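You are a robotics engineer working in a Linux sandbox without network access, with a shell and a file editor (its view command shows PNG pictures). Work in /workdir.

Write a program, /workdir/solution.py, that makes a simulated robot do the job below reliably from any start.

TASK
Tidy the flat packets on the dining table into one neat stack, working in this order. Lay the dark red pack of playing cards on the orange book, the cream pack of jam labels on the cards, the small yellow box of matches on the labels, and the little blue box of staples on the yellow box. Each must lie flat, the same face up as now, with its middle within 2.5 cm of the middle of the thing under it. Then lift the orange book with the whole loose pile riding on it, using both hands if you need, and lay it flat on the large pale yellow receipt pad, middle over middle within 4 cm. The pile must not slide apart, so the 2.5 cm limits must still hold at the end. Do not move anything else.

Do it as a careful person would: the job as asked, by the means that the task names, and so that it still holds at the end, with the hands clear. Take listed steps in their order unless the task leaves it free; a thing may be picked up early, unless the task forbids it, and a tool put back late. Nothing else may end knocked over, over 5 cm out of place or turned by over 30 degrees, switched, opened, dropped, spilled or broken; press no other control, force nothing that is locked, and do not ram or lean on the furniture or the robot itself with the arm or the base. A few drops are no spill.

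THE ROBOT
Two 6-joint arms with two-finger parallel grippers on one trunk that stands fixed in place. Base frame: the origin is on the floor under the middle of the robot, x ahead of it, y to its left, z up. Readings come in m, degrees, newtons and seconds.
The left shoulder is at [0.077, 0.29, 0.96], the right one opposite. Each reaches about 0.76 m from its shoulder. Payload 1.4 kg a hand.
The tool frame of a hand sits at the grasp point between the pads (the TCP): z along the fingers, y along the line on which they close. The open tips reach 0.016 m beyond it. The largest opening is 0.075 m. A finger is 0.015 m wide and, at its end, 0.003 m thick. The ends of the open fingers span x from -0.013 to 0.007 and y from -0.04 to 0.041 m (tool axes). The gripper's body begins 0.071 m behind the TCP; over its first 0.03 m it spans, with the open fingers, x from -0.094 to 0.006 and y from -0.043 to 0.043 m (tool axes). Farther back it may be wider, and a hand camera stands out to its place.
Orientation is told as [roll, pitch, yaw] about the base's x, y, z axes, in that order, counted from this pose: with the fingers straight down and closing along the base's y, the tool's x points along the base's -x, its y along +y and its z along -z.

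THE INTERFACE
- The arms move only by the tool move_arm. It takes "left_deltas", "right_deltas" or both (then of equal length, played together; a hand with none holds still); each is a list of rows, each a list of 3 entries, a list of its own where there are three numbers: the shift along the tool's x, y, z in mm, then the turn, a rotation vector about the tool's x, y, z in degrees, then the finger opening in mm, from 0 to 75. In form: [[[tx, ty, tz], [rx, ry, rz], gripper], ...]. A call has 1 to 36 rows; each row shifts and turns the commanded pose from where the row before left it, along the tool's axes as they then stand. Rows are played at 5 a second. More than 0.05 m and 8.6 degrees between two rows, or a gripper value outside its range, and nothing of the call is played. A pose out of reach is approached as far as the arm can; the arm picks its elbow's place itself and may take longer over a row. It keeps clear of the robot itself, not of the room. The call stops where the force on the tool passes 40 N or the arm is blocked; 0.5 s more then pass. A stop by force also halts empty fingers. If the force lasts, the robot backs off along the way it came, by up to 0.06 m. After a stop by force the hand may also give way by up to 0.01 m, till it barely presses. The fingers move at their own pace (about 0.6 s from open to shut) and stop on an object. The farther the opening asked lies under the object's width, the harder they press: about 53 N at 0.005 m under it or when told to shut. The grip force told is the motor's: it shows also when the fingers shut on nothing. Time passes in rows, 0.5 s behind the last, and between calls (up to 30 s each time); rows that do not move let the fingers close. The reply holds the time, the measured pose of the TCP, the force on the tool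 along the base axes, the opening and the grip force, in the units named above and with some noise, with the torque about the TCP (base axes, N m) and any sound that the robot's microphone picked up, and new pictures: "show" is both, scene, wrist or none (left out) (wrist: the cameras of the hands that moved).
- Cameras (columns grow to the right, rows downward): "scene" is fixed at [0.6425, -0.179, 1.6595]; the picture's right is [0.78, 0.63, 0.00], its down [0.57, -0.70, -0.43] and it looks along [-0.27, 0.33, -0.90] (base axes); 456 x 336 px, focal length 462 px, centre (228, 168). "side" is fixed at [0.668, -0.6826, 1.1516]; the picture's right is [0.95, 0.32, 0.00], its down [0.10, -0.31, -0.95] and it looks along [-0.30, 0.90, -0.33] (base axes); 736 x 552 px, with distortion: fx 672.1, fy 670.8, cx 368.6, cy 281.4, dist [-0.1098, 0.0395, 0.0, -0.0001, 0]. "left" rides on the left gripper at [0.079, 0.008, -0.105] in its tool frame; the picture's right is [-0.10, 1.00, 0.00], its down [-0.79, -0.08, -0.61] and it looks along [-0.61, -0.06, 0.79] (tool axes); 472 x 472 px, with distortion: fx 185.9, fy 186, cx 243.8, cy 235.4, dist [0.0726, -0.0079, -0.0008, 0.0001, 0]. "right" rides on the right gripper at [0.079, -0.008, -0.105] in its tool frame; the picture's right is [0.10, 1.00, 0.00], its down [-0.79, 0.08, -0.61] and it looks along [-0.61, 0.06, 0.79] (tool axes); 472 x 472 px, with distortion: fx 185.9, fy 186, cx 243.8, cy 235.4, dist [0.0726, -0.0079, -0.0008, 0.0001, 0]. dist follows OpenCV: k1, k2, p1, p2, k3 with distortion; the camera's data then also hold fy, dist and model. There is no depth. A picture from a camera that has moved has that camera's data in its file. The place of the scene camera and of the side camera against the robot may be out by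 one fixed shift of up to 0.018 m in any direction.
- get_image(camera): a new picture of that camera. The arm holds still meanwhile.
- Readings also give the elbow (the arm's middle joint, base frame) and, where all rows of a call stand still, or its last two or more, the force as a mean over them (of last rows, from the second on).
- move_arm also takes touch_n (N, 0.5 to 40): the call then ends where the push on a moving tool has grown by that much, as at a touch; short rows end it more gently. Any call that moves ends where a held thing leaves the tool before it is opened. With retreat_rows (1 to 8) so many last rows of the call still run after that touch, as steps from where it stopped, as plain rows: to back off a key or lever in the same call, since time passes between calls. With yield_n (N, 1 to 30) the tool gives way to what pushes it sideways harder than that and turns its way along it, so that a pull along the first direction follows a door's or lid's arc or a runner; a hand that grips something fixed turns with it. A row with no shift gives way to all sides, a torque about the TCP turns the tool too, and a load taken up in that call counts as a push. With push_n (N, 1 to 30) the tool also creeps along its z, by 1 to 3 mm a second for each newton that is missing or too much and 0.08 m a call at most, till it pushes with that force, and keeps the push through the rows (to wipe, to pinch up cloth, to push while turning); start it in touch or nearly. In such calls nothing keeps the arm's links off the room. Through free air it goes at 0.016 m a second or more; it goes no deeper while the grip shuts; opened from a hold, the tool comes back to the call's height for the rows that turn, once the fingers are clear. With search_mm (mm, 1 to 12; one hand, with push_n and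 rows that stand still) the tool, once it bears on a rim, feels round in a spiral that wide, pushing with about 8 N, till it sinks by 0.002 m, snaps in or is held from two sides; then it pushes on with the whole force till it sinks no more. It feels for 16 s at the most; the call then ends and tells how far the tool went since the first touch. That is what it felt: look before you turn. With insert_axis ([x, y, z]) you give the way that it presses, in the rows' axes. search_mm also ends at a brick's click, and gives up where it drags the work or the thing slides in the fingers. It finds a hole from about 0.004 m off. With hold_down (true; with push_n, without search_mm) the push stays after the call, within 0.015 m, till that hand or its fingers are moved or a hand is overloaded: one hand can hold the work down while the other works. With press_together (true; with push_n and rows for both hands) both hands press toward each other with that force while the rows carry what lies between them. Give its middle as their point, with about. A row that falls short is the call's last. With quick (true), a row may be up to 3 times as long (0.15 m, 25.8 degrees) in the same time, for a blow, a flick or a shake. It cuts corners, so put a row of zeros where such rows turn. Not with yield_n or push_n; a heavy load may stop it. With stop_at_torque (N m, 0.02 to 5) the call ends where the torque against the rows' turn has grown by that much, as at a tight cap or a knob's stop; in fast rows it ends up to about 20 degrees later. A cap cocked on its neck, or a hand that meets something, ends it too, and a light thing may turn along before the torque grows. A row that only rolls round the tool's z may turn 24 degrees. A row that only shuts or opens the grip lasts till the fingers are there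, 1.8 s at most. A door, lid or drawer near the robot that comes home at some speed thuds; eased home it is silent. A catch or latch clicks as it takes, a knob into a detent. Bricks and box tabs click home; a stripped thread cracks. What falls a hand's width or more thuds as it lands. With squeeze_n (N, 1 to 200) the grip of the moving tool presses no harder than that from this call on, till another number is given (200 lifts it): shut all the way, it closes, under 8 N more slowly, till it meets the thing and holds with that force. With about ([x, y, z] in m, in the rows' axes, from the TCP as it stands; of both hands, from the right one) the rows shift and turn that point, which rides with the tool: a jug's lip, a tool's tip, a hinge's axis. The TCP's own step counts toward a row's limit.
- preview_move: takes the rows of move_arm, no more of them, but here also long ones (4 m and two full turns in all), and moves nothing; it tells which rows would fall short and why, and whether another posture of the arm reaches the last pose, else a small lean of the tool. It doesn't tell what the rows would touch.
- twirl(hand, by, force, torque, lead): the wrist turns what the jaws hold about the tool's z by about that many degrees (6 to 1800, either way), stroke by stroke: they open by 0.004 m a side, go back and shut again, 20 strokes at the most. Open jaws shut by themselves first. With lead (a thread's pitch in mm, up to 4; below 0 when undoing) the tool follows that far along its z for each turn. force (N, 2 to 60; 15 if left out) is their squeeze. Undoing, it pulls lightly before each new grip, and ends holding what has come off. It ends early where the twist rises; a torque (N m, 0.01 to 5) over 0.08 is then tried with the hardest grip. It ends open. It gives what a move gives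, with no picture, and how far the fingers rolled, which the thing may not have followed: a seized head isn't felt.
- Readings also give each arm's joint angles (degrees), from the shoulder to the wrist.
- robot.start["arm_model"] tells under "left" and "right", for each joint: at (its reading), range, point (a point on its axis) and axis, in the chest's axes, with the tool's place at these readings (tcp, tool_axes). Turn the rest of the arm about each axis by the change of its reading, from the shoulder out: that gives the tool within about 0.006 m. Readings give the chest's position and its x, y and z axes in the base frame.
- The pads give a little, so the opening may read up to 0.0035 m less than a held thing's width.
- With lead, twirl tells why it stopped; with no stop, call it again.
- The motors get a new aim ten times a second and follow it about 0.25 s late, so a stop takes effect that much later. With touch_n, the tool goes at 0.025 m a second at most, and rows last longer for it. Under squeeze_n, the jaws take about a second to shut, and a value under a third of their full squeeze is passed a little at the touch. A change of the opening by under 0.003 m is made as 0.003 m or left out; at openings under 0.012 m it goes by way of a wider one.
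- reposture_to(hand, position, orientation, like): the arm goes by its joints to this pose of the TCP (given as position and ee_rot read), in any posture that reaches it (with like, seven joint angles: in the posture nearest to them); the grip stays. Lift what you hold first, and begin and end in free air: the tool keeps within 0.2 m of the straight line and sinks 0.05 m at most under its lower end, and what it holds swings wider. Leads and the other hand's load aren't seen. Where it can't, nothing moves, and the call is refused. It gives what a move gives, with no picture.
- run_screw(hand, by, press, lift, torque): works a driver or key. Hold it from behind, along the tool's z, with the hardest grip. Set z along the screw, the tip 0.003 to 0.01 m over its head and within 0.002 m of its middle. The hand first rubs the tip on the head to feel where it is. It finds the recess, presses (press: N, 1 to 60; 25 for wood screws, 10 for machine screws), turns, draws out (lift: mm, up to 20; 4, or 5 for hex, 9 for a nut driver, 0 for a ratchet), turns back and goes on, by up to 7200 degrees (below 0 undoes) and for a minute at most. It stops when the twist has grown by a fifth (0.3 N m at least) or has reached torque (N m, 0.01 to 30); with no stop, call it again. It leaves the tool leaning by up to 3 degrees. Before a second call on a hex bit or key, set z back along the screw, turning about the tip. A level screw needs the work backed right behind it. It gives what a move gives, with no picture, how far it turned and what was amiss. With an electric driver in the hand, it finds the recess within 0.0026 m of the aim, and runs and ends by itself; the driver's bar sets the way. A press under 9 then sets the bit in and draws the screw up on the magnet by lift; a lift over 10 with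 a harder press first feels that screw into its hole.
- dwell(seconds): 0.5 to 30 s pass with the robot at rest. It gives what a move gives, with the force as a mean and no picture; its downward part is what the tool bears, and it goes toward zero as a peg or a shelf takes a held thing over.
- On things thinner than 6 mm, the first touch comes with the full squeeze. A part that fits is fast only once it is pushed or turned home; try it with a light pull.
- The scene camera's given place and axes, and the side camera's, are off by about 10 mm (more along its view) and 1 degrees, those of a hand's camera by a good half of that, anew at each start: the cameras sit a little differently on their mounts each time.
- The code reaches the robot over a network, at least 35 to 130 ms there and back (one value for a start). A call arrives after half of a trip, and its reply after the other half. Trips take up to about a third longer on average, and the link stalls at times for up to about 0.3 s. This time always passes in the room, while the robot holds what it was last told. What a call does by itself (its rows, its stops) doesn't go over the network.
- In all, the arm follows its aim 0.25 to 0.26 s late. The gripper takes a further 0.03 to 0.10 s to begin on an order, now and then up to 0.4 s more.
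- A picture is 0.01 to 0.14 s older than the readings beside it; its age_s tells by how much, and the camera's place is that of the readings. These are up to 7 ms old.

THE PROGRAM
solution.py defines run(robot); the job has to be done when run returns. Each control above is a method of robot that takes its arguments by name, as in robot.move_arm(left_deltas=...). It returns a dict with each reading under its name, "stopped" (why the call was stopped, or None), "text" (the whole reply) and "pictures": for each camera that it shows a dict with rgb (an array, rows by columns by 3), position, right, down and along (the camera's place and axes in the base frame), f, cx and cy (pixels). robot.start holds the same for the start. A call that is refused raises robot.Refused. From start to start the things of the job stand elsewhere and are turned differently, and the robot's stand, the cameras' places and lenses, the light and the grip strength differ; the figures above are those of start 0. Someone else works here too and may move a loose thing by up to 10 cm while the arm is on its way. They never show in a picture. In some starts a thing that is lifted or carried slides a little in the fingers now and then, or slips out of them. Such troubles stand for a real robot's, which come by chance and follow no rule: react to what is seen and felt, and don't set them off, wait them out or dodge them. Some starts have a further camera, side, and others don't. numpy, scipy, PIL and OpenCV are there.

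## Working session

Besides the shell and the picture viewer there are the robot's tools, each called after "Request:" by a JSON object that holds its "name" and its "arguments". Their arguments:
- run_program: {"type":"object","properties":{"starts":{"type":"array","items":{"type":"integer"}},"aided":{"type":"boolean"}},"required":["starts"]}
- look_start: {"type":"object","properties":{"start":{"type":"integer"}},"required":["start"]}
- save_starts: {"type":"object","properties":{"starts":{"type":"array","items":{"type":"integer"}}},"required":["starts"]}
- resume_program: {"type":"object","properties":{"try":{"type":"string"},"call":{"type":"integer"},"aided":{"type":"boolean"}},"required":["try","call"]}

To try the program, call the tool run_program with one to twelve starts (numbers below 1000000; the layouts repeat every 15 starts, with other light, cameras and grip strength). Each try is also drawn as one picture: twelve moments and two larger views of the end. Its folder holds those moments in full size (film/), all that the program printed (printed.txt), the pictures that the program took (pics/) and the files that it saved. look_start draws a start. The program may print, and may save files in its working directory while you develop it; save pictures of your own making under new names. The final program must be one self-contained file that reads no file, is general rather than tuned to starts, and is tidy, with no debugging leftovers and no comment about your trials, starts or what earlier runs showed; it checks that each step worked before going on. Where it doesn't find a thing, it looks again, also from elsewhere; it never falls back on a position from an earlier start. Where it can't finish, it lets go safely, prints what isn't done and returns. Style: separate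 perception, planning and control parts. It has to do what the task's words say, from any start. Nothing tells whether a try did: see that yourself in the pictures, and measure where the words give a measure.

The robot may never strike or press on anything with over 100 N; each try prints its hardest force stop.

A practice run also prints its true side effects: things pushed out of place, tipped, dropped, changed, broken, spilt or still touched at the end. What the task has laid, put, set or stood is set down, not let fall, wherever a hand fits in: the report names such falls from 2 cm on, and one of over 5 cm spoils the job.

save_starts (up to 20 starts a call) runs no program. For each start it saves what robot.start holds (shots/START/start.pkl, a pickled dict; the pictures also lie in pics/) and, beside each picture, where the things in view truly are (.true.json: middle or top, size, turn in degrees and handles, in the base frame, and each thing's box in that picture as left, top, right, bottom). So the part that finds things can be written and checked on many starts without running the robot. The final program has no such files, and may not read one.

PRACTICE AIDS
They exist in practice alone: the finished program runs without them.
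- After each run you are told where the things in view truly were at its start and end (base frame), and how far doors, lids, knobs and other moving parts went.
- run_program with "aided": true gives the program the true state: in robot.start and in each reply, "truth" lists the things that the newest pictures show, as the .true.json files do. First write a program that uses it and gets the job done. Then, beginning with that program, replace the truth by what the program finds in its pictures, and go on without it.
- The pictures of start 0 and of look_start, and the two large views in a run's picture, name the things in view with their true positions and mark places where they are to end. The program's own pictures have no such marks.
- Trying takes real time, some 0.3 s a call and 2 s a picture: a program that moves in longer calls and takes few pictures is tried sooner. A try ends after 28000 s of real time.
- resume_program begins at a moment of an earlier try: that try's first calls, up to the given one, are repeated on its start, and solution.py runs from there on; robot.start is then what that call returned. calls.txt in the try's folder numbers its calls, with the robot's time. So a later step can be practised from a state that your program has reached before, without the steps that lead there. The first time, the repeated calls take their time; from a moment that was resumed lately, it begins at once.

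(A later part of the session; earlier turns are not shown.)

```bash
cd /workdir/dev; ls -la . src; wc -l src/*.py; cat build.sh; cat wrap.py; cat src/a_base.py
```

```text
.:
total 14516
drwxr-xr-x 3 agent agent    4096 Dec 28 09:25 .
drwxr-xr-x 7 agent agent    4096 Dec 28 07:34 ..
-rw-r--r-- 1 agent agent   70697 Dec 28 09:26 _all.py
-rw-r--r-- 1 agent agent     990 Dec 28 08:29 bk1.py
-rwxr-xr-x 1 agent agent     200 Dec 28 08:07 build.sh
-rw-r--r-- 1 agent agent     680 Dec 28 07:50 crops.py
-rw-r--r-- 1 agent agent     972 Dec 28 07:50 data.py
-rw-r--r-- 1 agent agent    1816 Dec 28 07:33 e1.py
-rw-r--r-- 1 agent agent    1567 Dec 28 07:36 e2.py
-rw-r--r-- 1 agent agent    2391 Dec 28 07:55 ev1.py
-rw-r--r-- 1 agent agent    2103 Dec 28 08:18 ev2.py
-rw-r--r-- 1 agent agent    2121 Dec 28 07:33 explib.py
-rw-r--r-- 1 agent agent    4196 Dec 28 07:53 fingfit.py
-rw-r--r-- 1 agent agent   17122 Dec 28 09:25 jo.pkl
-rw-r--r-- 1 agent agent    1607 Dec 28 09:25 jo.py
-rw-r--r-- 1 agent agent     865 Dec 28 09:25 jo2.py
-rw-r--r-- 1 agent agent    1190 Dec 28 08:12 joints.py
-rw-r--r-- 1 agent agent    2345 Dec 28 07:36 kin.py
-rw-r--r-- 1 agent agent    2315 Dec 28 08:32 lib.py
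-rw-r--r-- 1 agent agent    3689 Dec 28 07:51 lines.py
-rw-r--r-- 1 agent agent 3702858 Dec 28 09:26 m.png
-rw-r--r-- 1 agent agent 3150512 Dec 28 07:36 m2.png
-rw-r--r-- 1 agent agent 3881397 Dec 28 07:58 m_left.png
-rw-r--r-- 1 agent agent 3242744 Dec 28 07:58 m_scene.png
-rw-r--r-- 1 agent agent     826 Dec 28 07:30 mont.py
-rw-r--r-- 1 agent agent    4851 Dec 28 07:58 o1.txt
-rw-r--r-- 1 agent agent    4833 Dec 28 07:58 o2.txt
-rw-r--r-- 1 agent agent    2078 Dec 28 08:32 pl1.py
-rw-r--r-- 1 agent agent     565 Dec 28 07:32 reach.py
-rw-r--r-- 1 agent agent     929 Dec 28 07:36 reach2.py
-rw-r--r-- 1 agent agent  311521 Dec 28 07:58 res_left.pkl
-rw-r--r-- 1 agent agent  315047 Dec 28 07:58 res_scene.pkl
-rw-r--r-- 1 agent agent    1181 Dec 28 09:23 show.py
drwxr-xr-x 2 agent agent    4096 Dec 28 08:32 src
-rw-r--r-- 1 agent agent     894 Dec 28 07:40 stiff.py
-rw-r--r-- 1 agent agent    1035 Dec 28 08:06 t1.py
-rw-r--r-- 1 agent agent     614 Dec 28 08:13 t2.py
-rw-r--r-- 1 agent agent     307 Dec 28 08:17 t3.py
-rw-r--r-- 1 agent agent     810 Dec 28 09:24 tw.py
-rw-r--r-- 1 agent agent    1728 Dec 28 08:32 wrap.py
-rw-r--r-- 1 agent agent    1406 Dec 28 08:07 x3.py
-rw-r--r-- 1 agent agent    1097 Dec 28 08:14 x4.py

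src:
total 84
drwxr-xr-x 2 agent agent  4096 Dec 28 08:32 .
drwxr-xr-x 3 agent agent  4096 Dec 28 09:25 ..
-rw-r--r-- 1 agent agent  3863 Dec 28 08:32 a_base.py
-rw-r--r-- 1 agent agent 19978 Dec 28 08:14 b_perception.py
-rw-r--r-- 1 agent agent  7360 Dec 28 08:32 b_scene.py
-rw-r--r-- 1 agent agent  5541 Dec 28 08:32 c_arm.py
-rw-r--r-- 1 agent agent 11438 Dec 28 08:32 d_plan.py
-rw-r--r-- 1 agent agent  7231 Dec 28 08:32 e_hand.py
-rw-r--r-- 1 agent agent 15286 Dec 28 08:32 f_job.py
  130 src/a_base.py
  379 src/b_perception.py
  143 src/b_scene.py
  105 src/c_arm.py
  206 src/d_plan.py
  164 src/e_hand.py
  314 src/f_job.py
 1441 total
#!/bin/bash
# build.sh [extra.py ...] : development build with the recorder
cd /workdir/dev
cat src/*.py "$@" wrap.py > ../solution.py
python3 -c "import ast;ast.parse(open('../solution.py').read())"


# ---- development recorder ----
import pickle as _pickle

_TRUE = {CARDS: "pack of playing cards", LABELS: "pack of jam labels", MATCHES: "box of matches", STAPLES: "box of staples",
         BOOK: "confitures cookery book", PAD: "pad of rent receipts", LOWER_BOOK: "pains cookery book", CREAM_BOOK: "conserves cookery book"}


def say(*a):
    print(f"[{len(REC.log) - 1}]", *[round(x, 4) if isinstance(x, float) else x for x in a])


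def note(tag, hand, thing, s):
    t = {x["name"]: x for x in hand.reply.get("truth") or []}.get(_TRUE.get(thing))
    err = "" if t is None else f" err {(1000 * (s.pose.p - t['centre'])).round(1)} truetilt {t.get('tilt')}"
    _NOTES.append((tag, len(REC.log) - 1, hand.side, thing.name, s.pose.p, s.pose.R, hand.view.camera.p, hand.view.camera.R, s.quality))
    say(" ", tag, hand.side[0], thing.name[-7:], f"q {s.quality:.2f} seen {s.seen:.2f}", s.pose.p.round(3), f"yaw {math.degrees(s.pose.yaw):.0f} tilt {math.degrees(s.pose.tilt):.1f} rise {1000 * hand.rise:.1f}" + err)


class _Rec:
    def __init__(self, robot):
        self._r, self.start, self.Refused = robot, robot.start, robot.Refused
        self.log = [("start", {}, robot.start)]

    def __getattr__(self, name):
        def call(**k):
            out = getattr(self._r, name)(**k)
            self.log.append((name, dict(k, notes=_NOTES[:]), out))
            _NOTES.clear()
            return out
        return call


_NOTES = []
_run = run


def run(robot):
    global REC
    np.set_printoptions(precision=4, suppress=True, linewidth=200)
    REC = _Rec(robot)
    try:
        _run(REC)
    finally:
        REC.log.append(("end", dict(notes=_NOTES[:]), {}))
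        _pickle.dump(REC.log, open("rec.pkl", "wb"))
"""Stack four packets on the orange book, then lay the book with its pile on the receipt pad.

The file has four parts: geometry and the known things, perception, planning and control.
Lengths are in metres and angles in radians unless a name says otherwise.
"""
import copy
import functools
import itertools
import math
from dataclasses import dataclass, replace

import cv2
import numpy as np
from scipy.spatial.transform import Rotation

# ======================================================================================
# Geometry and the known things
# ======================================================================================

UP = np.array([0.0, 0.0, 1.0])
FINGERS_DOWN = np.diag([-1.0, 1.0, -1.0])
TABLE_Z = 0.75
SIDES = ("left", "right")
rad = math.radians


def turn(vector):
    """Rotation matrix (or matrices) of a rotation vector."""
    return Rotation.from_rotvec(vector).as_matrix()


def turn_vector(matrix):
    return Rotation.from_matrix(matrix).as_rotvec()


def yawed(angle):
    return turn(np.multiply.outer(angle, UP))


def bearing(angle):
    return np.array([math.cos(angle), math.sin(angle), 0.0])


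def wrap(angle, period=2 * math.pi):
    return (angle + period / 2) % period - period / 2


def flat_distance(a, b):
    return math.hypot(a[0] - b[0], a[1] - b[1])


def shrunk(vector, by):
    length = np.linalg.norm(vector)
    return vector * max(0.0, length - by) / (length + 1e-12)


@dataclass(frozen=True, eq=False)
class Pose:
    p: np.ndarray
    R: np.ndarray

    def __mul__(self, other):
        return Pose(self.p + self.R @ other.p, self.R @ other.R)

    def inverse(self):
        return Pose(-self.R.T @ self.p, self.R.T)

    def apply(self, points):
        return self.p + np.asarray(points) @ self.R.T

    def shifted(self, by):
        return Pose(self.p + by, self.R)

    def toward(self, other, part):
        swing = turn_vector(other.R @ self.R.T)
        return Pose(self.p + part * (other.p - self.p), turn(part * swing) @ self.R)

    def angle_to(self, other):
        return float(np.linalg.norm(turn_vector(other.R @ self.R.T)))

    @property
    def yaw(self):
        return math.atan2(self.R[1, 0], self.R[0, 0])

    @property
    def tilt(self):
        return math.acos(min(1.0, self.R[2, 2]))


def lying(centre, yaw):
    return Pose(np.array(centre, float), yawed(yaw))


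@dataclass(frozen=True)
class Thing:
    """A box of known size (length, width, thickness) and colour in neutral light."""
    name: str
    size: tuple
    colour: tuple
    plain_sides: bool = True

    @property
    def half(self):
        return np.array(self.size) / 2

    @property
    def thickness(self):
        return self.size[2]


CARDS = Thing("pack of playing cards", (0.090, 0.060, 0.016), (170, 72, 74))
LABELS = Thing("pack of jam labels", (0.080, 0.060, 0.008), (222, 214, 188))
MATCHES = Thing("box of matches", (0.070, 0.050, 0.020), (228, 196, 76))
STAPLES = Thing("box of staples", (0.060, 0.035, 0.015), (86, 136, 150))
BOOK = Thing("orange book", (0.200, 0.150, 0.036), (220, 150, 50), plain_sides=False)
PAD = Thing("receipt pad", (0.190, 0.100, 0.012), (220, 203, 110))
BINDER = Thing("red display book", (0.320, 0.233, 0.033), (226, 44, 42), plain_sides=False)
LAPTOP = Thing("laptop", (0.350, 0.234, 0.030), (48, 47, 47), plain_sides=False)
LOWER_BOOK = Thing("book under the orange one", (0.200, 0.150, 0.040), (140, 100, 60), plain_sides=False)
CREAM_BOOK = Thing("book under the pad", (0.220, 0.150, 0.040), (222, 214, 188), plain_sides=False)
PACKETS = (CARDS, LABELS, MATCHES, STAPLES)
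PILE = (BOOK, *PACKETS)
THINGS = (BOOK, PAD, CREAM_BOOK, BINDER, LOWER_BOOK, LAPTOP, *PACKETS)
LIES_ON = {BOOK: LOWER_BOOK, PAD: CREAM_BOOK, CREAM_BOOK: BINDER}


class Setback(Exception):
    """A step did not work out; the job may still go on from what is seen next."""
```

```bash
cd /workdir/dev; cat src/b_perception.py
```

```text
# ======================================================================================
# Perception
# ======================================================================================

SURE, PLAUSIBLE = 1.6, 1.1  # qualities of a sighting
CORNER_SIGNS = np.array([[x, y, z] for x in (-1, 1) for y in (-1, 1) for z in (-1, 1)], float)

# Outline of one finger as its hand camera sees it: tool axes, y counted from the pad's face.
FINGER_OUTLINE = np.array([[-0.0370, 0.0, -0.0300], [-0.0072, 0.0, 0.0133], [0.0058, 0.0, 0.0145],
                           [0.0067, 0.0025, 0.0139], [0.0087, 0.0061, -0.0154], [0.0087, 0.0206, -0.0500]])
FINGER_ROOT = np.array([[0.009, 0.028, -0.070], [0.009, 0.0, -0.070], [-0.094, 0.0, -0.070]])
HAND_BODY = CORNER_SIGNS * [0.050, 0.055, 0.045] + [-0.044, 0.0, -0.115]


def to_lab(rgb):
    return cv2.cvtColor(np.asarray(rgb, np.float32) / 255, cv2.COLOR_RGB2LAB)


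def tint(lab):
    """Colour with most of the shading taken out."""
    return np.concatenate([lab[..., :1] * 0.15, lab[..., 1:] * 100 / (lab[..., :1] + 30)], -1)


@functools.lru_cache(maxsize=32)
def likeness_table(colour):
    """For 64 levels a channel: how much a colour looks like `colour` in shade or in strong light."""
    levels = np.arange(64) * 4 + 1.5
    cube = tint(to_lab(np.stack(np.meshgrid(levels, levels, levels, indexing="ij"), -1).reshape(-1, 1, 3)))[:, 0]
    best = np.zeros(len(cube), np.float32)
    for gain in np.geomspace(0.35, 1.8, 24):
        shade = tint(to_lab(np.minimum(np.multiply(colour, gain), 255).reshape(1, 1, 3)))[0, 0]
        gap = np.square(cube - shade).sum(1) / 11.0 ** 2 + (math.log(gain) / 0.9) ** 4
        best = np.maximum(best, 1 / (1 + gap ** 1.5))
    return best.reshape(64, 64, 64)


class View:
    """One picture, freed of its distortion, with the pose of its camera (x right, y down, z along)."""

    def __init__(self, picture):
        rgb = np.ascontiguousarray(picture["rgb"], np.uint8)
        self.shape = rgb.shape[:2]
        self.f, self.centre = float(picture["f"]), np.array([picture["cx"], picture["cy"]], float)
        self.usable = np.ones(self.shape, np.uint8)
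        if picture.get("dist") is not None:
            lens, pinhole = (np.array([[self.f, 0, picture["cx"]], [0, fy, picture["cy"]], [0, 0, 1]])
                             for fy in (picture.get("fy", self.f), self.f))
            maps = cv2.initUndistortRectifyMap(lens, np.array(picture["dist"], float), None, pinhole,
                                               self.shape[::-1], cv2.CV_32FC1)
            rgb = cv2.remap(rgb, *maps, cv2.INTER_CUBIC, borderMode=cv2.BORDER_REPLICATE)
            self.usable = cv2.remap(self.usable, *maps, cv2.INTER_NEAREST)
        self.usable = cv2.erode(self.usable, np.ones((7, 7)), borderValue=0)
        self.rgb, self.lab = rgb, to_lab(rgb)
        axes = Rotation.from_matrix(np.column_stack([picture[k] for k in ("right", "down", "along")]))
        self.camera = Pose(np.array(picture["position"], float), axes.as_matrix())

        smooth = cv2.GaussianBlur(self.lab, (0, 0), 0.8)
        self.gx, self.gy = (cv2.Sobel(smooth, -1, dx, 1 - dx) / 8 for dx in (1, 0))
        xx, yy, xy = (cv2.GaussianBlur((a * b).sum(2), (0, 0), 0.8)
                      for a, b in ((self.gx, self.gx), (self.gy, self.gy), (self.gx, self.gy)))
        energy = xx + yy
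        floor = max(1.0, 2.5 * float(np.percentile(energy, 20)))
        self.edges = np.dstack([xx - yy, 2 * xy]) / (energy + floor)[..., None]
        self.roughness = np.linalg.norm(self.edges, axis=2)
        self.noise = floor
        self.bodies = []

    def pixels(self, in_camera):
        return in_camera[..., :2] / np.maximum(in_camera[..., 2:], 1e-3) * self.f + self.centre

    def project(self, points):
        return self.pixels((points - self.camera.p) @ self.camera.R)

    def index(self, pixels):
        """Flat indices of pixels; those outside the picture land on its unusable border."""
        column = np.clip(pixels[..., 0] + 0.5, 0, self.shape[1] - 1).astype(np.intp)
        return np.clip(pixels[..., 1] + 0.5, 0, self.shape[0] - 1).astype(np.intp) * self.shape[1] + column

    def shadow_of(self, points, margin):
        """Mask of the convex body spanned by the points."""
        local = (points - self.camera.p) @ self.camera.R
        local[:, 2] = np.maximum(local[:, 2], 0.01)
        mask = np.zeros(self.shape, np.uint8)
        cv2.fillConvexPoly(mask, cv2.convexHull(np.rint(self.pixels(local)).astype(np.int32)), 1)
        return cv2.dilate(mask, np.ones((2 * margin + 1,) * 2))

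    def usable_without(self, bodies, margin=2):
        usable = self.usable.copy()
        for points in bodies:
            usable[self.shadow_of(points, margin) > 0] = 0
        return usable

    def likeness(self, colour):
        levels = cv2.medianBlur(self.rgb, 3) >> 2
        return likeness_table(tuple(colour))[levels[..., 0], levels[..., 1], levels[..., 2]]

    def spread_edges(self, blur):
        """Edge directions (as double angles), widened so that a coarse search still meets them."""
        return cv2.GaussianBlur(self.edges, (0, 0), blur) * max(1.0, math.hypot(blur, 1.6) / 2.0)

    def nearest_edges(self, pixels, normals, reach):
        """Offset along each normal to the strongest edge within reach, and how clear that edge is."""
        steps = np.arange(-reach, reach + 0.01, 0.25)
        x, y = np.moveaxis(pixels[:, None] + steps[:, None] * normals[:, None], -1, 0).astype(np.float32)
        gx, gy = (cv2.remap(g, x, y, cv2.INTER_LINEAR) for g in (self.gx, self.gy))
        nx, ny = normals[:, 0, None, None], normals[:, 1, None, None]
        across, along = np.square(gx * nx + gy * ny).sum(2), np.square(gx * ny - gy * nx).sum(2)
        peak = (across[:, 1:-1] >= across[:, :-2]) & (across[:, 1:-1] > across[:, 2:])
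        clear = peak * (across / (across + 3 * along + self.noise))[:, 1:-1]
        merit = clear * across[:, 1:-1] ** 0.2 * np.exp(-0.5 * (steps[1:-1] / reach * 1.5) ** 2)
        row, at = np.arange(len(pixels)), merit.argmax(1)
        left, middle, right = (across[row, at + k] for k in range(3))
        shift = np.clip(0.5 * (left - right) / np.minimum(left - 2 * middle + right, -1e-9), -0.5, 0.5)
        return steps[at + 1] + 0.25 * shift, clear[row, at]


def snap_to_edges(view, outline, sigma, usable, reaches=(3.0, 2.5, 2.0, 1.5, 1.5), start=None):
    """Robust fit of parameters with zero-mean priors `sigma`, so that an outline lies on the edges.

    outline(x) gives points and their directions in the camera's frame, and the points' weights.
    Returns the parameters and the share of the outline that found an edge.
    """
    x, support = np.zeros(len(sigma)) if start is None else start, 0.0
    for reach in reaches:
        points, directions, weights = outline(x)
        pixels = view.pixels(points)
        normals = np.cross(points, directions)[:, :2]
        normals /= np.linalg.norm(normals, axis=1, keepdims=True) + 1e-12
        weights = weights * usable.ravel()[view.index(pixels)]
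        offsets, clear = view.nearest_edges(pixels, normals, reach)
        slope = np.column_stack([((view.pixels(outline(x + 1e-5 * unit)[0]) - pixels) * normals).sum(1) / 1e-5
                                 for unit in np.eye(len(x))])
        step = np.zeros(len(x))
        for scale in (reach, reach / 2, reach / 3):
            miss = offsets - slope @ step
            trust = weights * clear ** 2 / (1 + (miss / scale) ** 2) ** 2
            step = np.linalg.solve(slope.T @ (slope * trust[:, None]) + np.diag(1 / sigma ** 2),
                                   slope.T @ (trust * offsets) - x / sigma ** 2)
        x = x + step
        support = float(weights @ (clear * (abs(offsets - slope @ step) < 1.0)) / (weights.sum() + 1e-9))
    return x, support


def squared_up(view, usable, doubt=rad(4)):
    """The camera's axes, corrected so that the room's straight edges run along the base's axes.

    Returns the axes and their remaining uncertainty.
    """
    finder = cv2.createLineSegmentDetector(cv2.LSD_REFINE_STD, 0.8, 0.6)
    channels = np.clip(view.lab * [2.55, 2, 2] + [0, 88, 88], 0, 255).astype(np.uint8)
    found = [finder.detect(channel)[0] for channel in cv2.split(channels)]
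    lines = np.vstack([np.zeros((0, 4))] + [f[:, 0] for f in found if f is not None])
    ends = lines.reshape(-1, 2, 2)
    length = np.linalg.norm(ends[:, 0] - ends[:, 1], axis=1)
    keep = length > 14
    for part in (0.1, 0.5, 0.9):
        keep &= usable.ravel()[view.index(ends[:, 0] * part + ends[:, 1] * (1 - part))] > 0
    if keep.sum() < 8:
        return view.camera.R, doubt
    length = length[keep]
    rays = np.dstack([(ends[keep] - view.centre) / view.f, np.ones((len(length), 2))]) @ view.camera.R.T
    rays /= np.linalg.norm(rays, axis=2, keepdims=True)
    planes, middles = np.cross(rays[:, 0], rays[:, 1]), rays.sum(1)
    planes /= np.linalg.norm(planes, axis=1, keepdims=True)
    middles /= np.linalg.norm(middles, axis=1, keepdims=True)

    steps = np.linspace(-2.25 * doubt, 2.25 * doubt, 13)
    trials = turn(np.stack(np.meshgrid(steps, steps, steps), -1).reshape(-1, 3))
    misses = abs(np.einsum("tij,nj->tni", trials, planes)).min(2)
    fix = trials[(np.exp(-0.5 * (misses / rad(1.2)) ** 2) @ length).argmax()]
    row = np.arange(len(length))
    for k in range(15):
        fixed = planes @ fix.T
        lever = np.sqrt(np.maximum(1 - (middles @ fix.T) ** 2, 0.02))
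        axis = abs(fixed / lever).argmin(1)
        miss = (fixed / lever)[row, axis]
        slope = np.cross(fixed, np.eye(3)[axis]) / lever[row, axis, None]
        sigma = rad(0.15) + 0.25 / length + rad(1.0) * 0.6 ** k
        trust = 1 / sigma ** 2 / (1 + (miss / sigma / 1.5) ** 2) ** 2
        normal = slope.T @ (slope * trust[:, None]) + np.eye(3) / doubt ** 2
        fix = turn(np.linalg.solve(normal, -slope.T @ (trust * miss) - turn_vector(fix) / doubt ** 2)) @ fix
    return fix @ view.camera.R, 1 / math.sqrt(np.linalg.eigvalsh(normal)[0])


def finger_points(outline, opening):
    return [(outline + [0, opening / 2, 0]) * [1, side, 1] for side in (1, -1)]


def gripper_bodies(tool, opening):
    """Convex pieces of the hand that its own camera sees."""
    tips = finger_points(FINGER_OUTLINE[:5], opening)
    roots = finger_points(np.vstack([FINGER_OUTLINE[[0, 4, 5]], FINGER_ROOT]), opening)
    return [tool.apply(points) for points in tips + roots + [HAND_BODY]]


def calibrate_mount(view, mount, opening):
    """The pose of a hand camera in its tool frame, from where the fingers show; and the fit's support."""
    points, directions = [], []
    for finger in finger_points(FINGER_OUTLINE, opening):
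        for a, b, count in zip(finger, finger[1:], (14, 4, 2, 7, 10)):
            points.append(a + np.outer((np.arange(count) + 0.5) / count, b - a))
            directions.append(np.tile(b - a, (count, 1)))
    points, directions = np.vstack(points), np.vstack(directions)

    def moved(x):
        return Pose(mount.p + x[:3], turn(x[3:]) @ mount.R)

    def outline(x):
        camera = moved(x)
        return (points - camera.p) @ camera.R, directions @ camera.R, np.ones(len(points))

    steps = np.arange(-0.0195, 0.02, 0.0015)
    shifts = np.stack(np.meshgrid(steps, steps, steps), -1).reshape(-1, 3)
    local = (points - mount.p - shifts[:, None]) @ mount.R
    wanted = double_angle(np.cross(*outline(np.zeros(6))[:2])[:, :2])
    met = view.spread_edges(1.0).reshape(-1, 2)[view.index(view.pixels(local))]
    start = np.r_[shifts[(met * wanted).sum((1, 2)).argmax()], 0, 0, 0]
    x, support = snap_to_edges(view, outline, np.repeat([0.006, rad(0.4)], 3), view.usable, start=start)
    return moved(x), support


def double_angle(normals):
    a, b = normals[..., 0], normals[..., 1]
    return np.stack([a * a - b * b, 2 * a * b], -1) / (a * a + b * b + 1e-18)[..., None]


class BoxModel:
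    """Sample points of a thing: along its edges, on its top beside the lettering, and around it."""

    def __init__(self, thing, count):
        self.thing, half = thing, thing.half
        spacing = 4 * (half[0] + half[1]) / count
        points, axes, faces = [], [], []
        for axis in range(3):
            u, v = (axis + 1) % 3, (axis + 2) % 3
            number = max(1, round(2 * half[axis] / spacing))
            for su, sv in ((1, 1), (1, -1), (-1, 1), (-1, -1)):
                signs = np.zeros(3)
                signs[[u, v]] = su, sv
                for part in (np.arange(number) + 0.5) / number * 2 - 1:
                    points.append((signs + 0.94 * part * np.eye(3)[axis]) * half)
                    axes.append(axis)
                    faces.append([su * np.eye(3)[u], sv * np.eye(3)[v]])
        self.points, self.directions, self.faces = np.array(points), np.eye(3)[axes], np.array(faces)
        self.on_top = self.faces[..., 2].max(1) > 0
        rim = np.array([[a, b] for a in np.linspace(-1, 1, 7) for b in np.linspace(-1, 1, 5)
                        if max(abs(a), abs(b)) == 1])
        inner = np.vstack([rim * (1 - 0.2 * half[1] / half[:2]), rim[::2] * [0.65, 0.55]])
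        self.top = np.c_[inner, np.ones(len(inner))] * half

    def edges(self, centres, axes):
        """For poses in the camera's frame: edge points, their directions and their weights."""
        points = centres[:, None] + self.points @ axes.swapaxes(1, 2)
        directions = self.directions @ axes.swapaxes(1, 2)
        eye = -np.einsum("hi,hij->hj", centres, axes)
        limits = abs(self.faces) @ self.thing.half
        first, second = (eye @ self.faces[:, k].T > limits[:, k] for k in (0, 1))
        border = first ^ second
        if self.thing.plain_sides:
            return points, directions, border + 0.35 * (first & second), border
        return points, directions, (first | second) * np.where(self.on_top, 1.0, 0.35), border


box_model = functools.lru_cache(maxsize=None)(BoxModel)


@dataclass
class Sighting:
    pose: Pose
    score: float
    support: float
    fill: float
    seen: float

    @property
    def quality(self):
        return self.support + self.score


class Finder:
    """Looks for one thing in one view, leaving out what the given bodies hide."""

    def __init__(self, view, thing, hidden=()):
        self.view, self.thing = view, thing
        self.usable = view.usable_without(hidden)
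        self.likeness = view.likeness(thing.colour)
        self.random = np.random.default_rng(0)
        self.spread = functools.lru_cache(maxsize=None)(lambda blur: view.spread_edges(blur).reshape(-1, 2))

    def measure(self, centres, axes, blur):
        """Scores of many poses, with the colour match of their tops and the share in view."""
        view, model = self.view, box_model(self.thing, 36)
        usable, likeness = self.usable.ravel(), self.likeness.ravel()
        centres, axes = (centres - view.camera.p) @ view.camera.R, view.camera.R.T @ axes
        points, directions, weights, border = model.edges(centres, axes)
        pixels = view.pixels(points)
        at = view.index(pixels)
        planes = np.cross(points, directions)
        normals = planes[..., :2] / (np.linalg.norm(planes[..., :2], axis=2, keepdims=True) + 1e-12)
        shown = weights * usable[at]
        seen = shown.sum(1) / (weights.sum(1) + 1e-9)
        edge = ((self.spread(blur)[at] * double_angle(normals)).sum(2) * shown).sum(1) / (shown.sum(1) + 3)

        outward = -np.sign(np.einsum("hni,hi->hn", planes, centres))[..., None] * normals
        around = view.index(pixels + outward * (2 + blur))
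        counted = border * usable[around]
        ring = (likeness[around] * counted).sum(1) / (counted.sum(1) + 1e-9)

        top = view.index(view.pixels(centres[:, None] + model.top @ axes.swapaxes(1, 2)))
        counted = usable[top] * (np.einsum("hi,hi->h", centres, axes[..., 2]) < -1.5 * self.thing.half[2])[:, None]
        fill = (likeness[top] * counted).sum(1) / (counted.sum(1) + 1.0)
        rough = (view.roughness.ravel()[top] * counted).sum(1) / (counted.sum(1) + 1e-9)
        score = (edge + 0.7 * fill - 0.3 * ring - 0.3 * rough) * np.minimum(1, 0.4 + seen)
        return score, fill, seen

    def share_seen(self, pose):
        return float(self.measure(pose.p[None], pose.R[None], 1.0)[2][0])

    def metres_per_pixel(self, point):
        return max(0.05, float((point - self.view.camera.p) @ self.view.camera.R[:, 2])) / self.view.f

    def search(self, middle, extent, height_doubt, yaw=None, yaw_doubt=math.pi / 2, count=4):
        """Sightings of the thing lying flat within `extent` (x, y) of `middle`, the best first."""
        step = max(self.thing.size[1] / 12, 1.5 * self.metres_per_pixel(middle))
        step = min(step, max(extent) / 2)
        blur = float(np.clip(round(0.6 * step / self.metres_per_pixel(middle)), 1, 5))
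        offsets = [np.arange(-int(e / step), int(e / step) + 1) * step for e in extent]
        spots = middle + np.stack(np.meshgrid(*offsets, [0.0]), -1).reshape(-1, 3)
        probes = np.array([[a, b, 0] for a in (-0.6, 0, 0.6) for b in (-0.6, 0, 0.6)]) * self.thing.half[1]
        at = self.view.index(self.view.project(spots[:, None] + probes + self.thing.half * UP))
        shown = self.usable.ravel()[at]
        match = (self.likeness.ravel()[at] * shown).sum(1) / (shown.sum(1) + 0.5)
        spots = spots[np.argsort(-match)[:min(1200, int((match > 0.2).sum()))]]
        if not len(spots):
            return []
        turns = int(math.ceil(yaw_doubt / rad(7.5)))
        yaws = (yaw or 0.0) + np.arange(-turns, turns + (yaw_doubt < math.pi / 2)) * yaw_doubt / turns
        scores = np.array([self.measure(spots, np.tile(yawed(a), (len(spots), 1, 1)), blur)[0] for a in yaws])
        sightings = []
        for _ in range(count):
            k, i = np.unravel_index(scores.argmax(), scores.shape)
            if scores[k, i] < 0.15:
                break
            near = np.linalg.norm(spots - spots[i], axis=1) < 0.3 * self.thing.size[1]
            scores[np.outer(abs(wrap(yaws - yaws[k], math.pi)) < rad(25), near)] = -1
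            sightings.append(self.refine(lying(spots[i], yaws[k]), step, rad(5), height_doubt))
        return sorted(sightings, key=lambda s: -s.quality)

    def refine(self, pose, doubt, yaw_doubt, height_doubt, tilt_doubt=1e-4):
        """The best pose near a guess: a shrinking random search, then a fit to the edges."""
        ray = pose.p + self.thing.half * UP - self.view.camera.p
        lift = ray / ray[2] if abs(ray[2]) > 0.3 * np.linalg.norm(ray) else UP
        moves = np.array([[1, 0, 0], [0, 1, 0], lift])
        sigma = np.array([doubt, doubt, height_doubt, tilt_doubt, tilt_doubt, yaw_doubt])

        def posed(x):
            return pose.p + x[..., :3] @ moves, turn(x[..., 3:]) @ pose.R

        mean, spread = np.zeros(6), np.diag(sigma ** 2)
        coarse = np.clip(0.5 * max(doubt, 0.3 * height_doubt) / self.metres_per_pixel(pose.p), 1, 5)
        for blur in np.rint(np.geomspace(coarse, 0.7, 7)):
            trials = np.vstack([mean, self.random.multivariate_normal(mean, spread, 300, method="eigh")])
            score = self.measure(*posed(trials), float(blur))[0] - 0.004 * np.square(trials / sigma).sum(1)
            elite = trials[np.argsort(-score)[:25]]
            mean, spread = elite[:10].mean(0), 1.3 * np.cov(elite.T) + np.diag((0.03 * sigma) ** 2)

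        camera, model = self.view.camera, box_model(self.thing, 110)

        def outline(x):
            centre, axes = posed(x)
            parts = model.edges(((centre - camera.p) @ camera.R)[None], (camera.R.T @ axes)[None])
            return [part[0] for part in parts[:3]]

        x, support = snap_to_edges(self.view, outline, sigma * [3, 3, 1, 1, 1, 3], self.usable, start=mean)
        centre, axes = posed(x)
        score, fill, seen = (float(v[0]) for v in self.measure(centre[None], axes[None], 1.0))
        return Sighting(Pose(centre, axes), score, support, fill, seen)
```

```bash
cd /workdir/dev; cat src/b_scene.py src/c_arm.py
```

```text
def rest_height(thing):
    """The height of a thing's middle before anything is moved."""
    under = LIES_ON.get(thing)
    return (rest_height(under) + under.half[2] if under else TABLE_Z) + thing.half[2]


def alike(thing, a, b):
    return flat_distance(a.p, b.p) < 0.35 * thing.size[1] and abs(wrap(a.yaw - b.yaw, math.pi)) < rad(12)


class Scene:
    """Where the things are believed to lie. Their heights follow from what they lie on."""

    def __init__(self):
        self.poses = {}
        self.last_seen = {}
        self.refuted = []
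        self.table = None

    def top(self, thing):
        return self.poses[thing].p[2] + thing.half[2]

    def bottom(self, thing):
        return self.poses[thing].p[2] - thing.half[2]

    def corners(self, thing):
        return self.poses[thing].apply(CORNER_SIGNS * thing.half)

    def is_over(self, point, thing, margin=0.0):
        local = self.poses[thing].inverse().apply(point)
        return bool((abs(local[:2]) < thing.half[:2] + margin).all())

    def lies_on(self, thing, base, within):
        return (thing in self.poses and base in self.poses and abs(self.bottom(thing) - self.top(base)) < 0.004
                and flat_distance(self.poses[thing].p, self.poses[base].p) < within)

    def riders(self, thing):
        """The packets that lie over a thing, the lowest first."""
        above = [t for t in PACKETS if t in self.poses and self.is_over(self.poses[t].p, thing, 0.01)
                 and self.poses[thing].inverse().apply(self.poses[t].p)[2] > thing.half[2]]
        return sorted(above, key=self.top)

    def move(self, thing, pose):
        """Put a thing elsewhere, with the packets that lie on it."""
        if thing in self.poses and thing in PILE:
            motion = pose * self.poses[thing].inverse()
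            for rider in self.riders(thing):
                self.poses[rider] = motion * self.poses[rider]
        self.poses[thing] = pose

    def forget(self, thing):
        self.last_seen[thing] = self.poses.pop(thing).p

    def distances(self, points, without=(), above=0.0):
        """How far points are from the table and from the things, taken as columns; only tops over `above` count."""
        nearest = points[..., 2] - (TABLE_Z if TABLE_Z > above else 0.0)
        for thing, pose in self.poses.items():
            if thing not in without and self.top(thing) > above:
                local = (points - pose.p) @ pose.R
                beyond = np.concatenate([abs(local[..., :2]), local[..., 2:]], -1) - thing.half
                apart = np.linalg.norm(np.maximum(beyond, 0), axis=-1) + np.minimum(beyond.max(-1), 0)
                nearest = np.minimum(nearest, apart)
        return nearest

    def finder(self, view, thing, height):
        covers = [self.corners(t) for t in self.poses
                  if t is not thing and self.poses[t].p[2] > height + thing.half[2]]
        return Finder(view, thing, view.bodies + covers)

    def is_free(self, thing, pose):
        """Whether a packet could lie there without sinking into a book."""
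        return not any(self.is_over(pose.p, t, 0.5 * thing.half[1]) and self.top(t) > pose.p[2] + 0.008
                       for t in self.poses if thing in PACKETS and t not in PILE)

    def candidates(self, views, thing, middle, extent):
        """Places within `extent` of `middle` where the views agree on the thing, as (merit, pose)."""
        finders = [self.finder(view, thing, middle[2]) for view in views]
        found = [s for finder in finders for s in finder.search(np.array(middle), extent, 0.005, count=3)]
        tried, ranked = [], []
        for guess in sorted(found, key=lambda s: -s.quality):
            pose = guess.pose
            if len(tried) == 5 or not self.is_free(thing, pose) or any(alike(thing, pose, p) for p in tried):
                continue
            tried.append(pose)
            pairs = [(f, f.refine(pose, 0.007, rad(2), 0.005)) for f in finders if f.share_seen(pose) > 0.35]
            if pairs:
                weights = np.array([s.seen ** 2 / f.metres_per_pixel(pose.p) for f, s in pairs]) + 1e-9
                qualities = np.array([s.quality for _, s in pairs])
                shares = weights * np.maximum(qualities, 0.01) ** 4
                centre = np.average([s.pose.p for _, s in pairs], 0, shares)
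                merit = weights @ qualities / (weights.sum() + 0.1 * weights.max())
                merit -= 0.3 * sum(t is thing and alike(thing, pose, p) for t, p in self.refuted)
                yaw = wrap(pairs[shares.argmax()][1].pose.yaw, math.pi)
                ranked.append((float(merit), lying([*centre[:2], middle[2]], yaw)))
        return ranked

    def grounds(self, thing):
        """Where to search for a thing, as (middle, extent)."""
        height = rest_height(thing)
        upper = next((t for t in LIES_ON if LIES_ON[t] is thing and t in self.poses), None)
        if upper and thing not in self.last_seen:
            return [([*self.poses[upper].p[:2], height], (0.1, 0.1))]
        if thing not in PACKETS:
            return [([0.58, 0.0, height], (0.16, 0.7 if thing is LAPTOP else 0.36))]
        grounds = [([0.44, 0.03, height], (0.17, 0.48))]
        if thing in self.last_seen:
            grounds += [([*pose.p[:2], self.top(t) + thing.half[2]], (t.half[0],) * 2) for t, pose in self.poses.items()
                        if t is not thing and flat_distance(pose.p, self.last_seen[thing]) < t.half[0] + 0.15]
        return grounds

    def locate(self, views, thing):
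        """Find a thing where it was or, failing that, wherever it could lie. Returns whether it was found."""
        options, known = [], self.poses.get(thing)
        if known:
            self.last_seen[thing] = known.p
            options = [(merit + 0.2, pose) for merit, pose in self.candidates(views, thing, known.p, (0.02, 0.02))]
            if self.riders(thing) or thing not in PILE:
                options.append((SURE, known))
        if max([merit for merit, _ in options], default=0.0) < SURE + 0.1:
            for middle, extent in self.grounds(thing):
                options += [(merit - 0.5 * flat_distance(pose.p, self.last_seen.get(thing, pose.p)), pose)
                            for merit, pose in self.candidates(views, thing, middle, extent)]
        merit, pose = max(options, key=lambda item: item[0], default=(0.0, None))
        if merit < PLAUSIBLE:
            self.poses.pop(thing, None)
        elif known and flat_distance(known.p, pose.p) < 0.012:
            self.move(thing, lying(pose.p, known.yaw + wrap(pose.yaw - known.yaw, math.pi)))
        else:
            self.poses[thing] = pose
        return thing in self.poses

    def track(self, view, thing, reach=0.12):
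        """The thing near where it was last seen or, failing that, within `reach` of there."""
        known = self.poses[thing]
        finder = self.finder(view, thing, known.p[2])
        best = finder.refine(known, 0.007, rad(3), 0.004)
        if reach and best.quality < SURE:
            others = [s for s in finder.search(known.p, (reach, reach), 0.004) if self.is_free(thing, s.pose)]
            best = max([best] + others, key=lambda s: s.quality - flat_distance(s.pose.p, known.p))
        best.pose = lying(best.pose.p, known.yaw + wrap(best.pose.yaw - known.yaw, math.pi))
        return best


# ======================================================================================
# Planning
# ======================================================================================

FULL_OPENING = 0.075
JOINT_STIFFNESS = np.array([75.0, 75.0, 80.0, 11.0, 11.0, 10.0])
WRIST_CENTRE = np.array([-0.0446, 0.0, -0.166])

# Balls (x, y, z, radius) in tool axes that fill a finger (y from its pad's face) and the rest of the hand.
FINGER_BALLS = np.array([[x, r, z, r] for z, r, ends in (
    (0.014, 0.0015, (0.005, -0.010)), (0.005, 0.0025, (0.004, -0.013)), (-0.004, 0.0035, (0.003, -0.017)),
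    (-0.013, 0.0050, (0.002, -0.021)), (-0.025, 0.0075, (0.000, -0.026)), (-0.040, 0.0105, (-0.003, -0.036)),
    (-0.060, 0.0130, (-0.005, -0.040, -0.075))) for x in ends])
HAND_BALLS = np.array([[x, y, -0.086, 0.015] for x in (-0.080, -0.044, -0.008) for y in (-0.033, 0.0, 0.033)]
                      + [[-0.0446, 0.0, -0.125, 0.033], [*WRIST_CENTRE, 0.038], [0.079, 0.0, -0.105, 0.022]])


def proper(matrix):
    return Rotation.from_matrix(matrix).as_matrix()


def finger_balls(opening):
    """The balls of the finger on the tool's +y side, then those of the other."""
    return np.vstack([(FINGER_BALLS + [0, opening / 2, 0, 0]) * [1, side, 1, 1] for side in (1, -1)])


class Chain:
    """Kinematics of one arm, for many postures at once. `low` and `high` keep the elbow and wrist bent."""

    def __init__(self, start, side):
        model = start["arm_model"][side]
        chest = Pose(np.array(start["chest position"]), proper(np.transpose(start["chest axes"])))
        limits = np.radians(model["range"])
        self.moving = limits[:, 1] > limits[:, 0]
        self.limits = limits[self.moving].T
        self.low, self.high = self.limits + np.radians([[1, 1, 16, 1, 6, 1], [-1, -1, -1, -1, -6, -1]])
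        self.rest = np.radians(model["at"])[self.moving]
        self.points = chest.apply(model["point"])[self.moving]
        axes = np.array(model["axis"])[self.moving] @ chest.R.T
        self.axes = axes / np.linalg.norm(axes, axis=1, keepdims=True)
        self.tool = chest * Pose(np.array(model["tcp"]), proper(np.transpose(model["tool_axes"])))

    def twisted(self, twist):
        """The same arm with its tool turned about the grasp point."""
        chain = copy.copy(self)
        chain.tool = Pose(self.tool.p, self.tool.R @ twist)
        return chain

    def forward(self, angles):
        """Tool positions and axes, and each joint's point and axis."""
        axes, origin = np.eye(3), np.zeros((len(angles), 3))
        points, directions = [], []
        for point, axis, angle in zip(self.points, self.axes, (angles - self.rest).T):
            points.append(origin + axes @ point)
            axes = axes @ turn(np.outer(angle, axis))
            directions.append(axes @ axis)
            origin = points[-1] - axes @ point
        return origin + axes @ self.tool.p, axes @ self.tool.R, np.stack(points, 1), np.stack(directions, 1)

    def pose(self, angles):
        position, axes, _, _ = self.forward(angles[None])
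        return Pose(position[0], axes[0])

    def sag(self, angles, weight, centre):
        """How far each joint gives under a weight that hangs at `centre` (tool axes)."""
        position, axes, points, directions = self.forward(angles)
        levers = (position + axes @ centre)[:, None] - points
        return -weight * np.cross(directions, levers)[..., 2] / JOINT_STIFFNESS

    def solve(self, positions, axes, seed=None, low=None, high=None, rounds=30):
        """Joint angles for tool poses; where a limit is in the way, the position goes before the axes.

        Returns the angles and by how much the positions and the axes are missed.
        """
        low, high = self.low if low is None else low, self.high if high is None else high
        angles = np.clip(np.broadcast_to(self.rest if seed is None else seed, (len(positions), 6)), low, high)
        for k in range(rounds + 1):
            position, now, points, directions = self.forward(angles)
            shift, swing = positions - position, turn_vector(axes @ now.swapaxes(1, 2))
            if k == rounds or max(abs(shift).max(), 0.1 * abs(swing).max()) < 2e-5:
                break
            scale = 0.2 if k < 0.6 * rounds else 0.03
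            miss = np.hstack([shift, scale * swing])[..., None]
            slopes = np.dstack([np.cross(directions, position[:, None] - points), scale * directions])
            free = np.ones(angles.shape, bool)
            for _ in range(2):
                used = slopes * free[..., None]
                step = np.linalg.solve(used @ used.swapaxes(1, 2) + (0.03 * scale) ** 2 * np.eye(6), used @ miss)[..., 0]
                free &= ~((angles <= low) & (step < 0) | (angles >= high) & (step > 0))
            step /= np.maximum(1, abs(step).max(1, keepdims=True) / 0.4)
            angles = np.clip(angles + step, low, high)
        return angles, np.linalg.norm(shift, axis=1), np.linalg.norm(swing, axis=1)

    def room(self, angles):
        """The least distance from a joint limit."""
        return np.minimum(angles - self.low, self.high - angles).min(1)

    def link_balls(self, angles):
        """Centres and radii of balls that fill the arm from the shoulder to the wrist."""
        points = self.forward(angles)[2]
        parts = np.linspace(0, 1, 5)[:, None]
        centres = np.hstack([points[:, a, None] * (1 - parts) + points[:, a + 1, None] * parts for a in (1, 2)])
        return centres, np.full(centres.shape[1], 0.040)
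```

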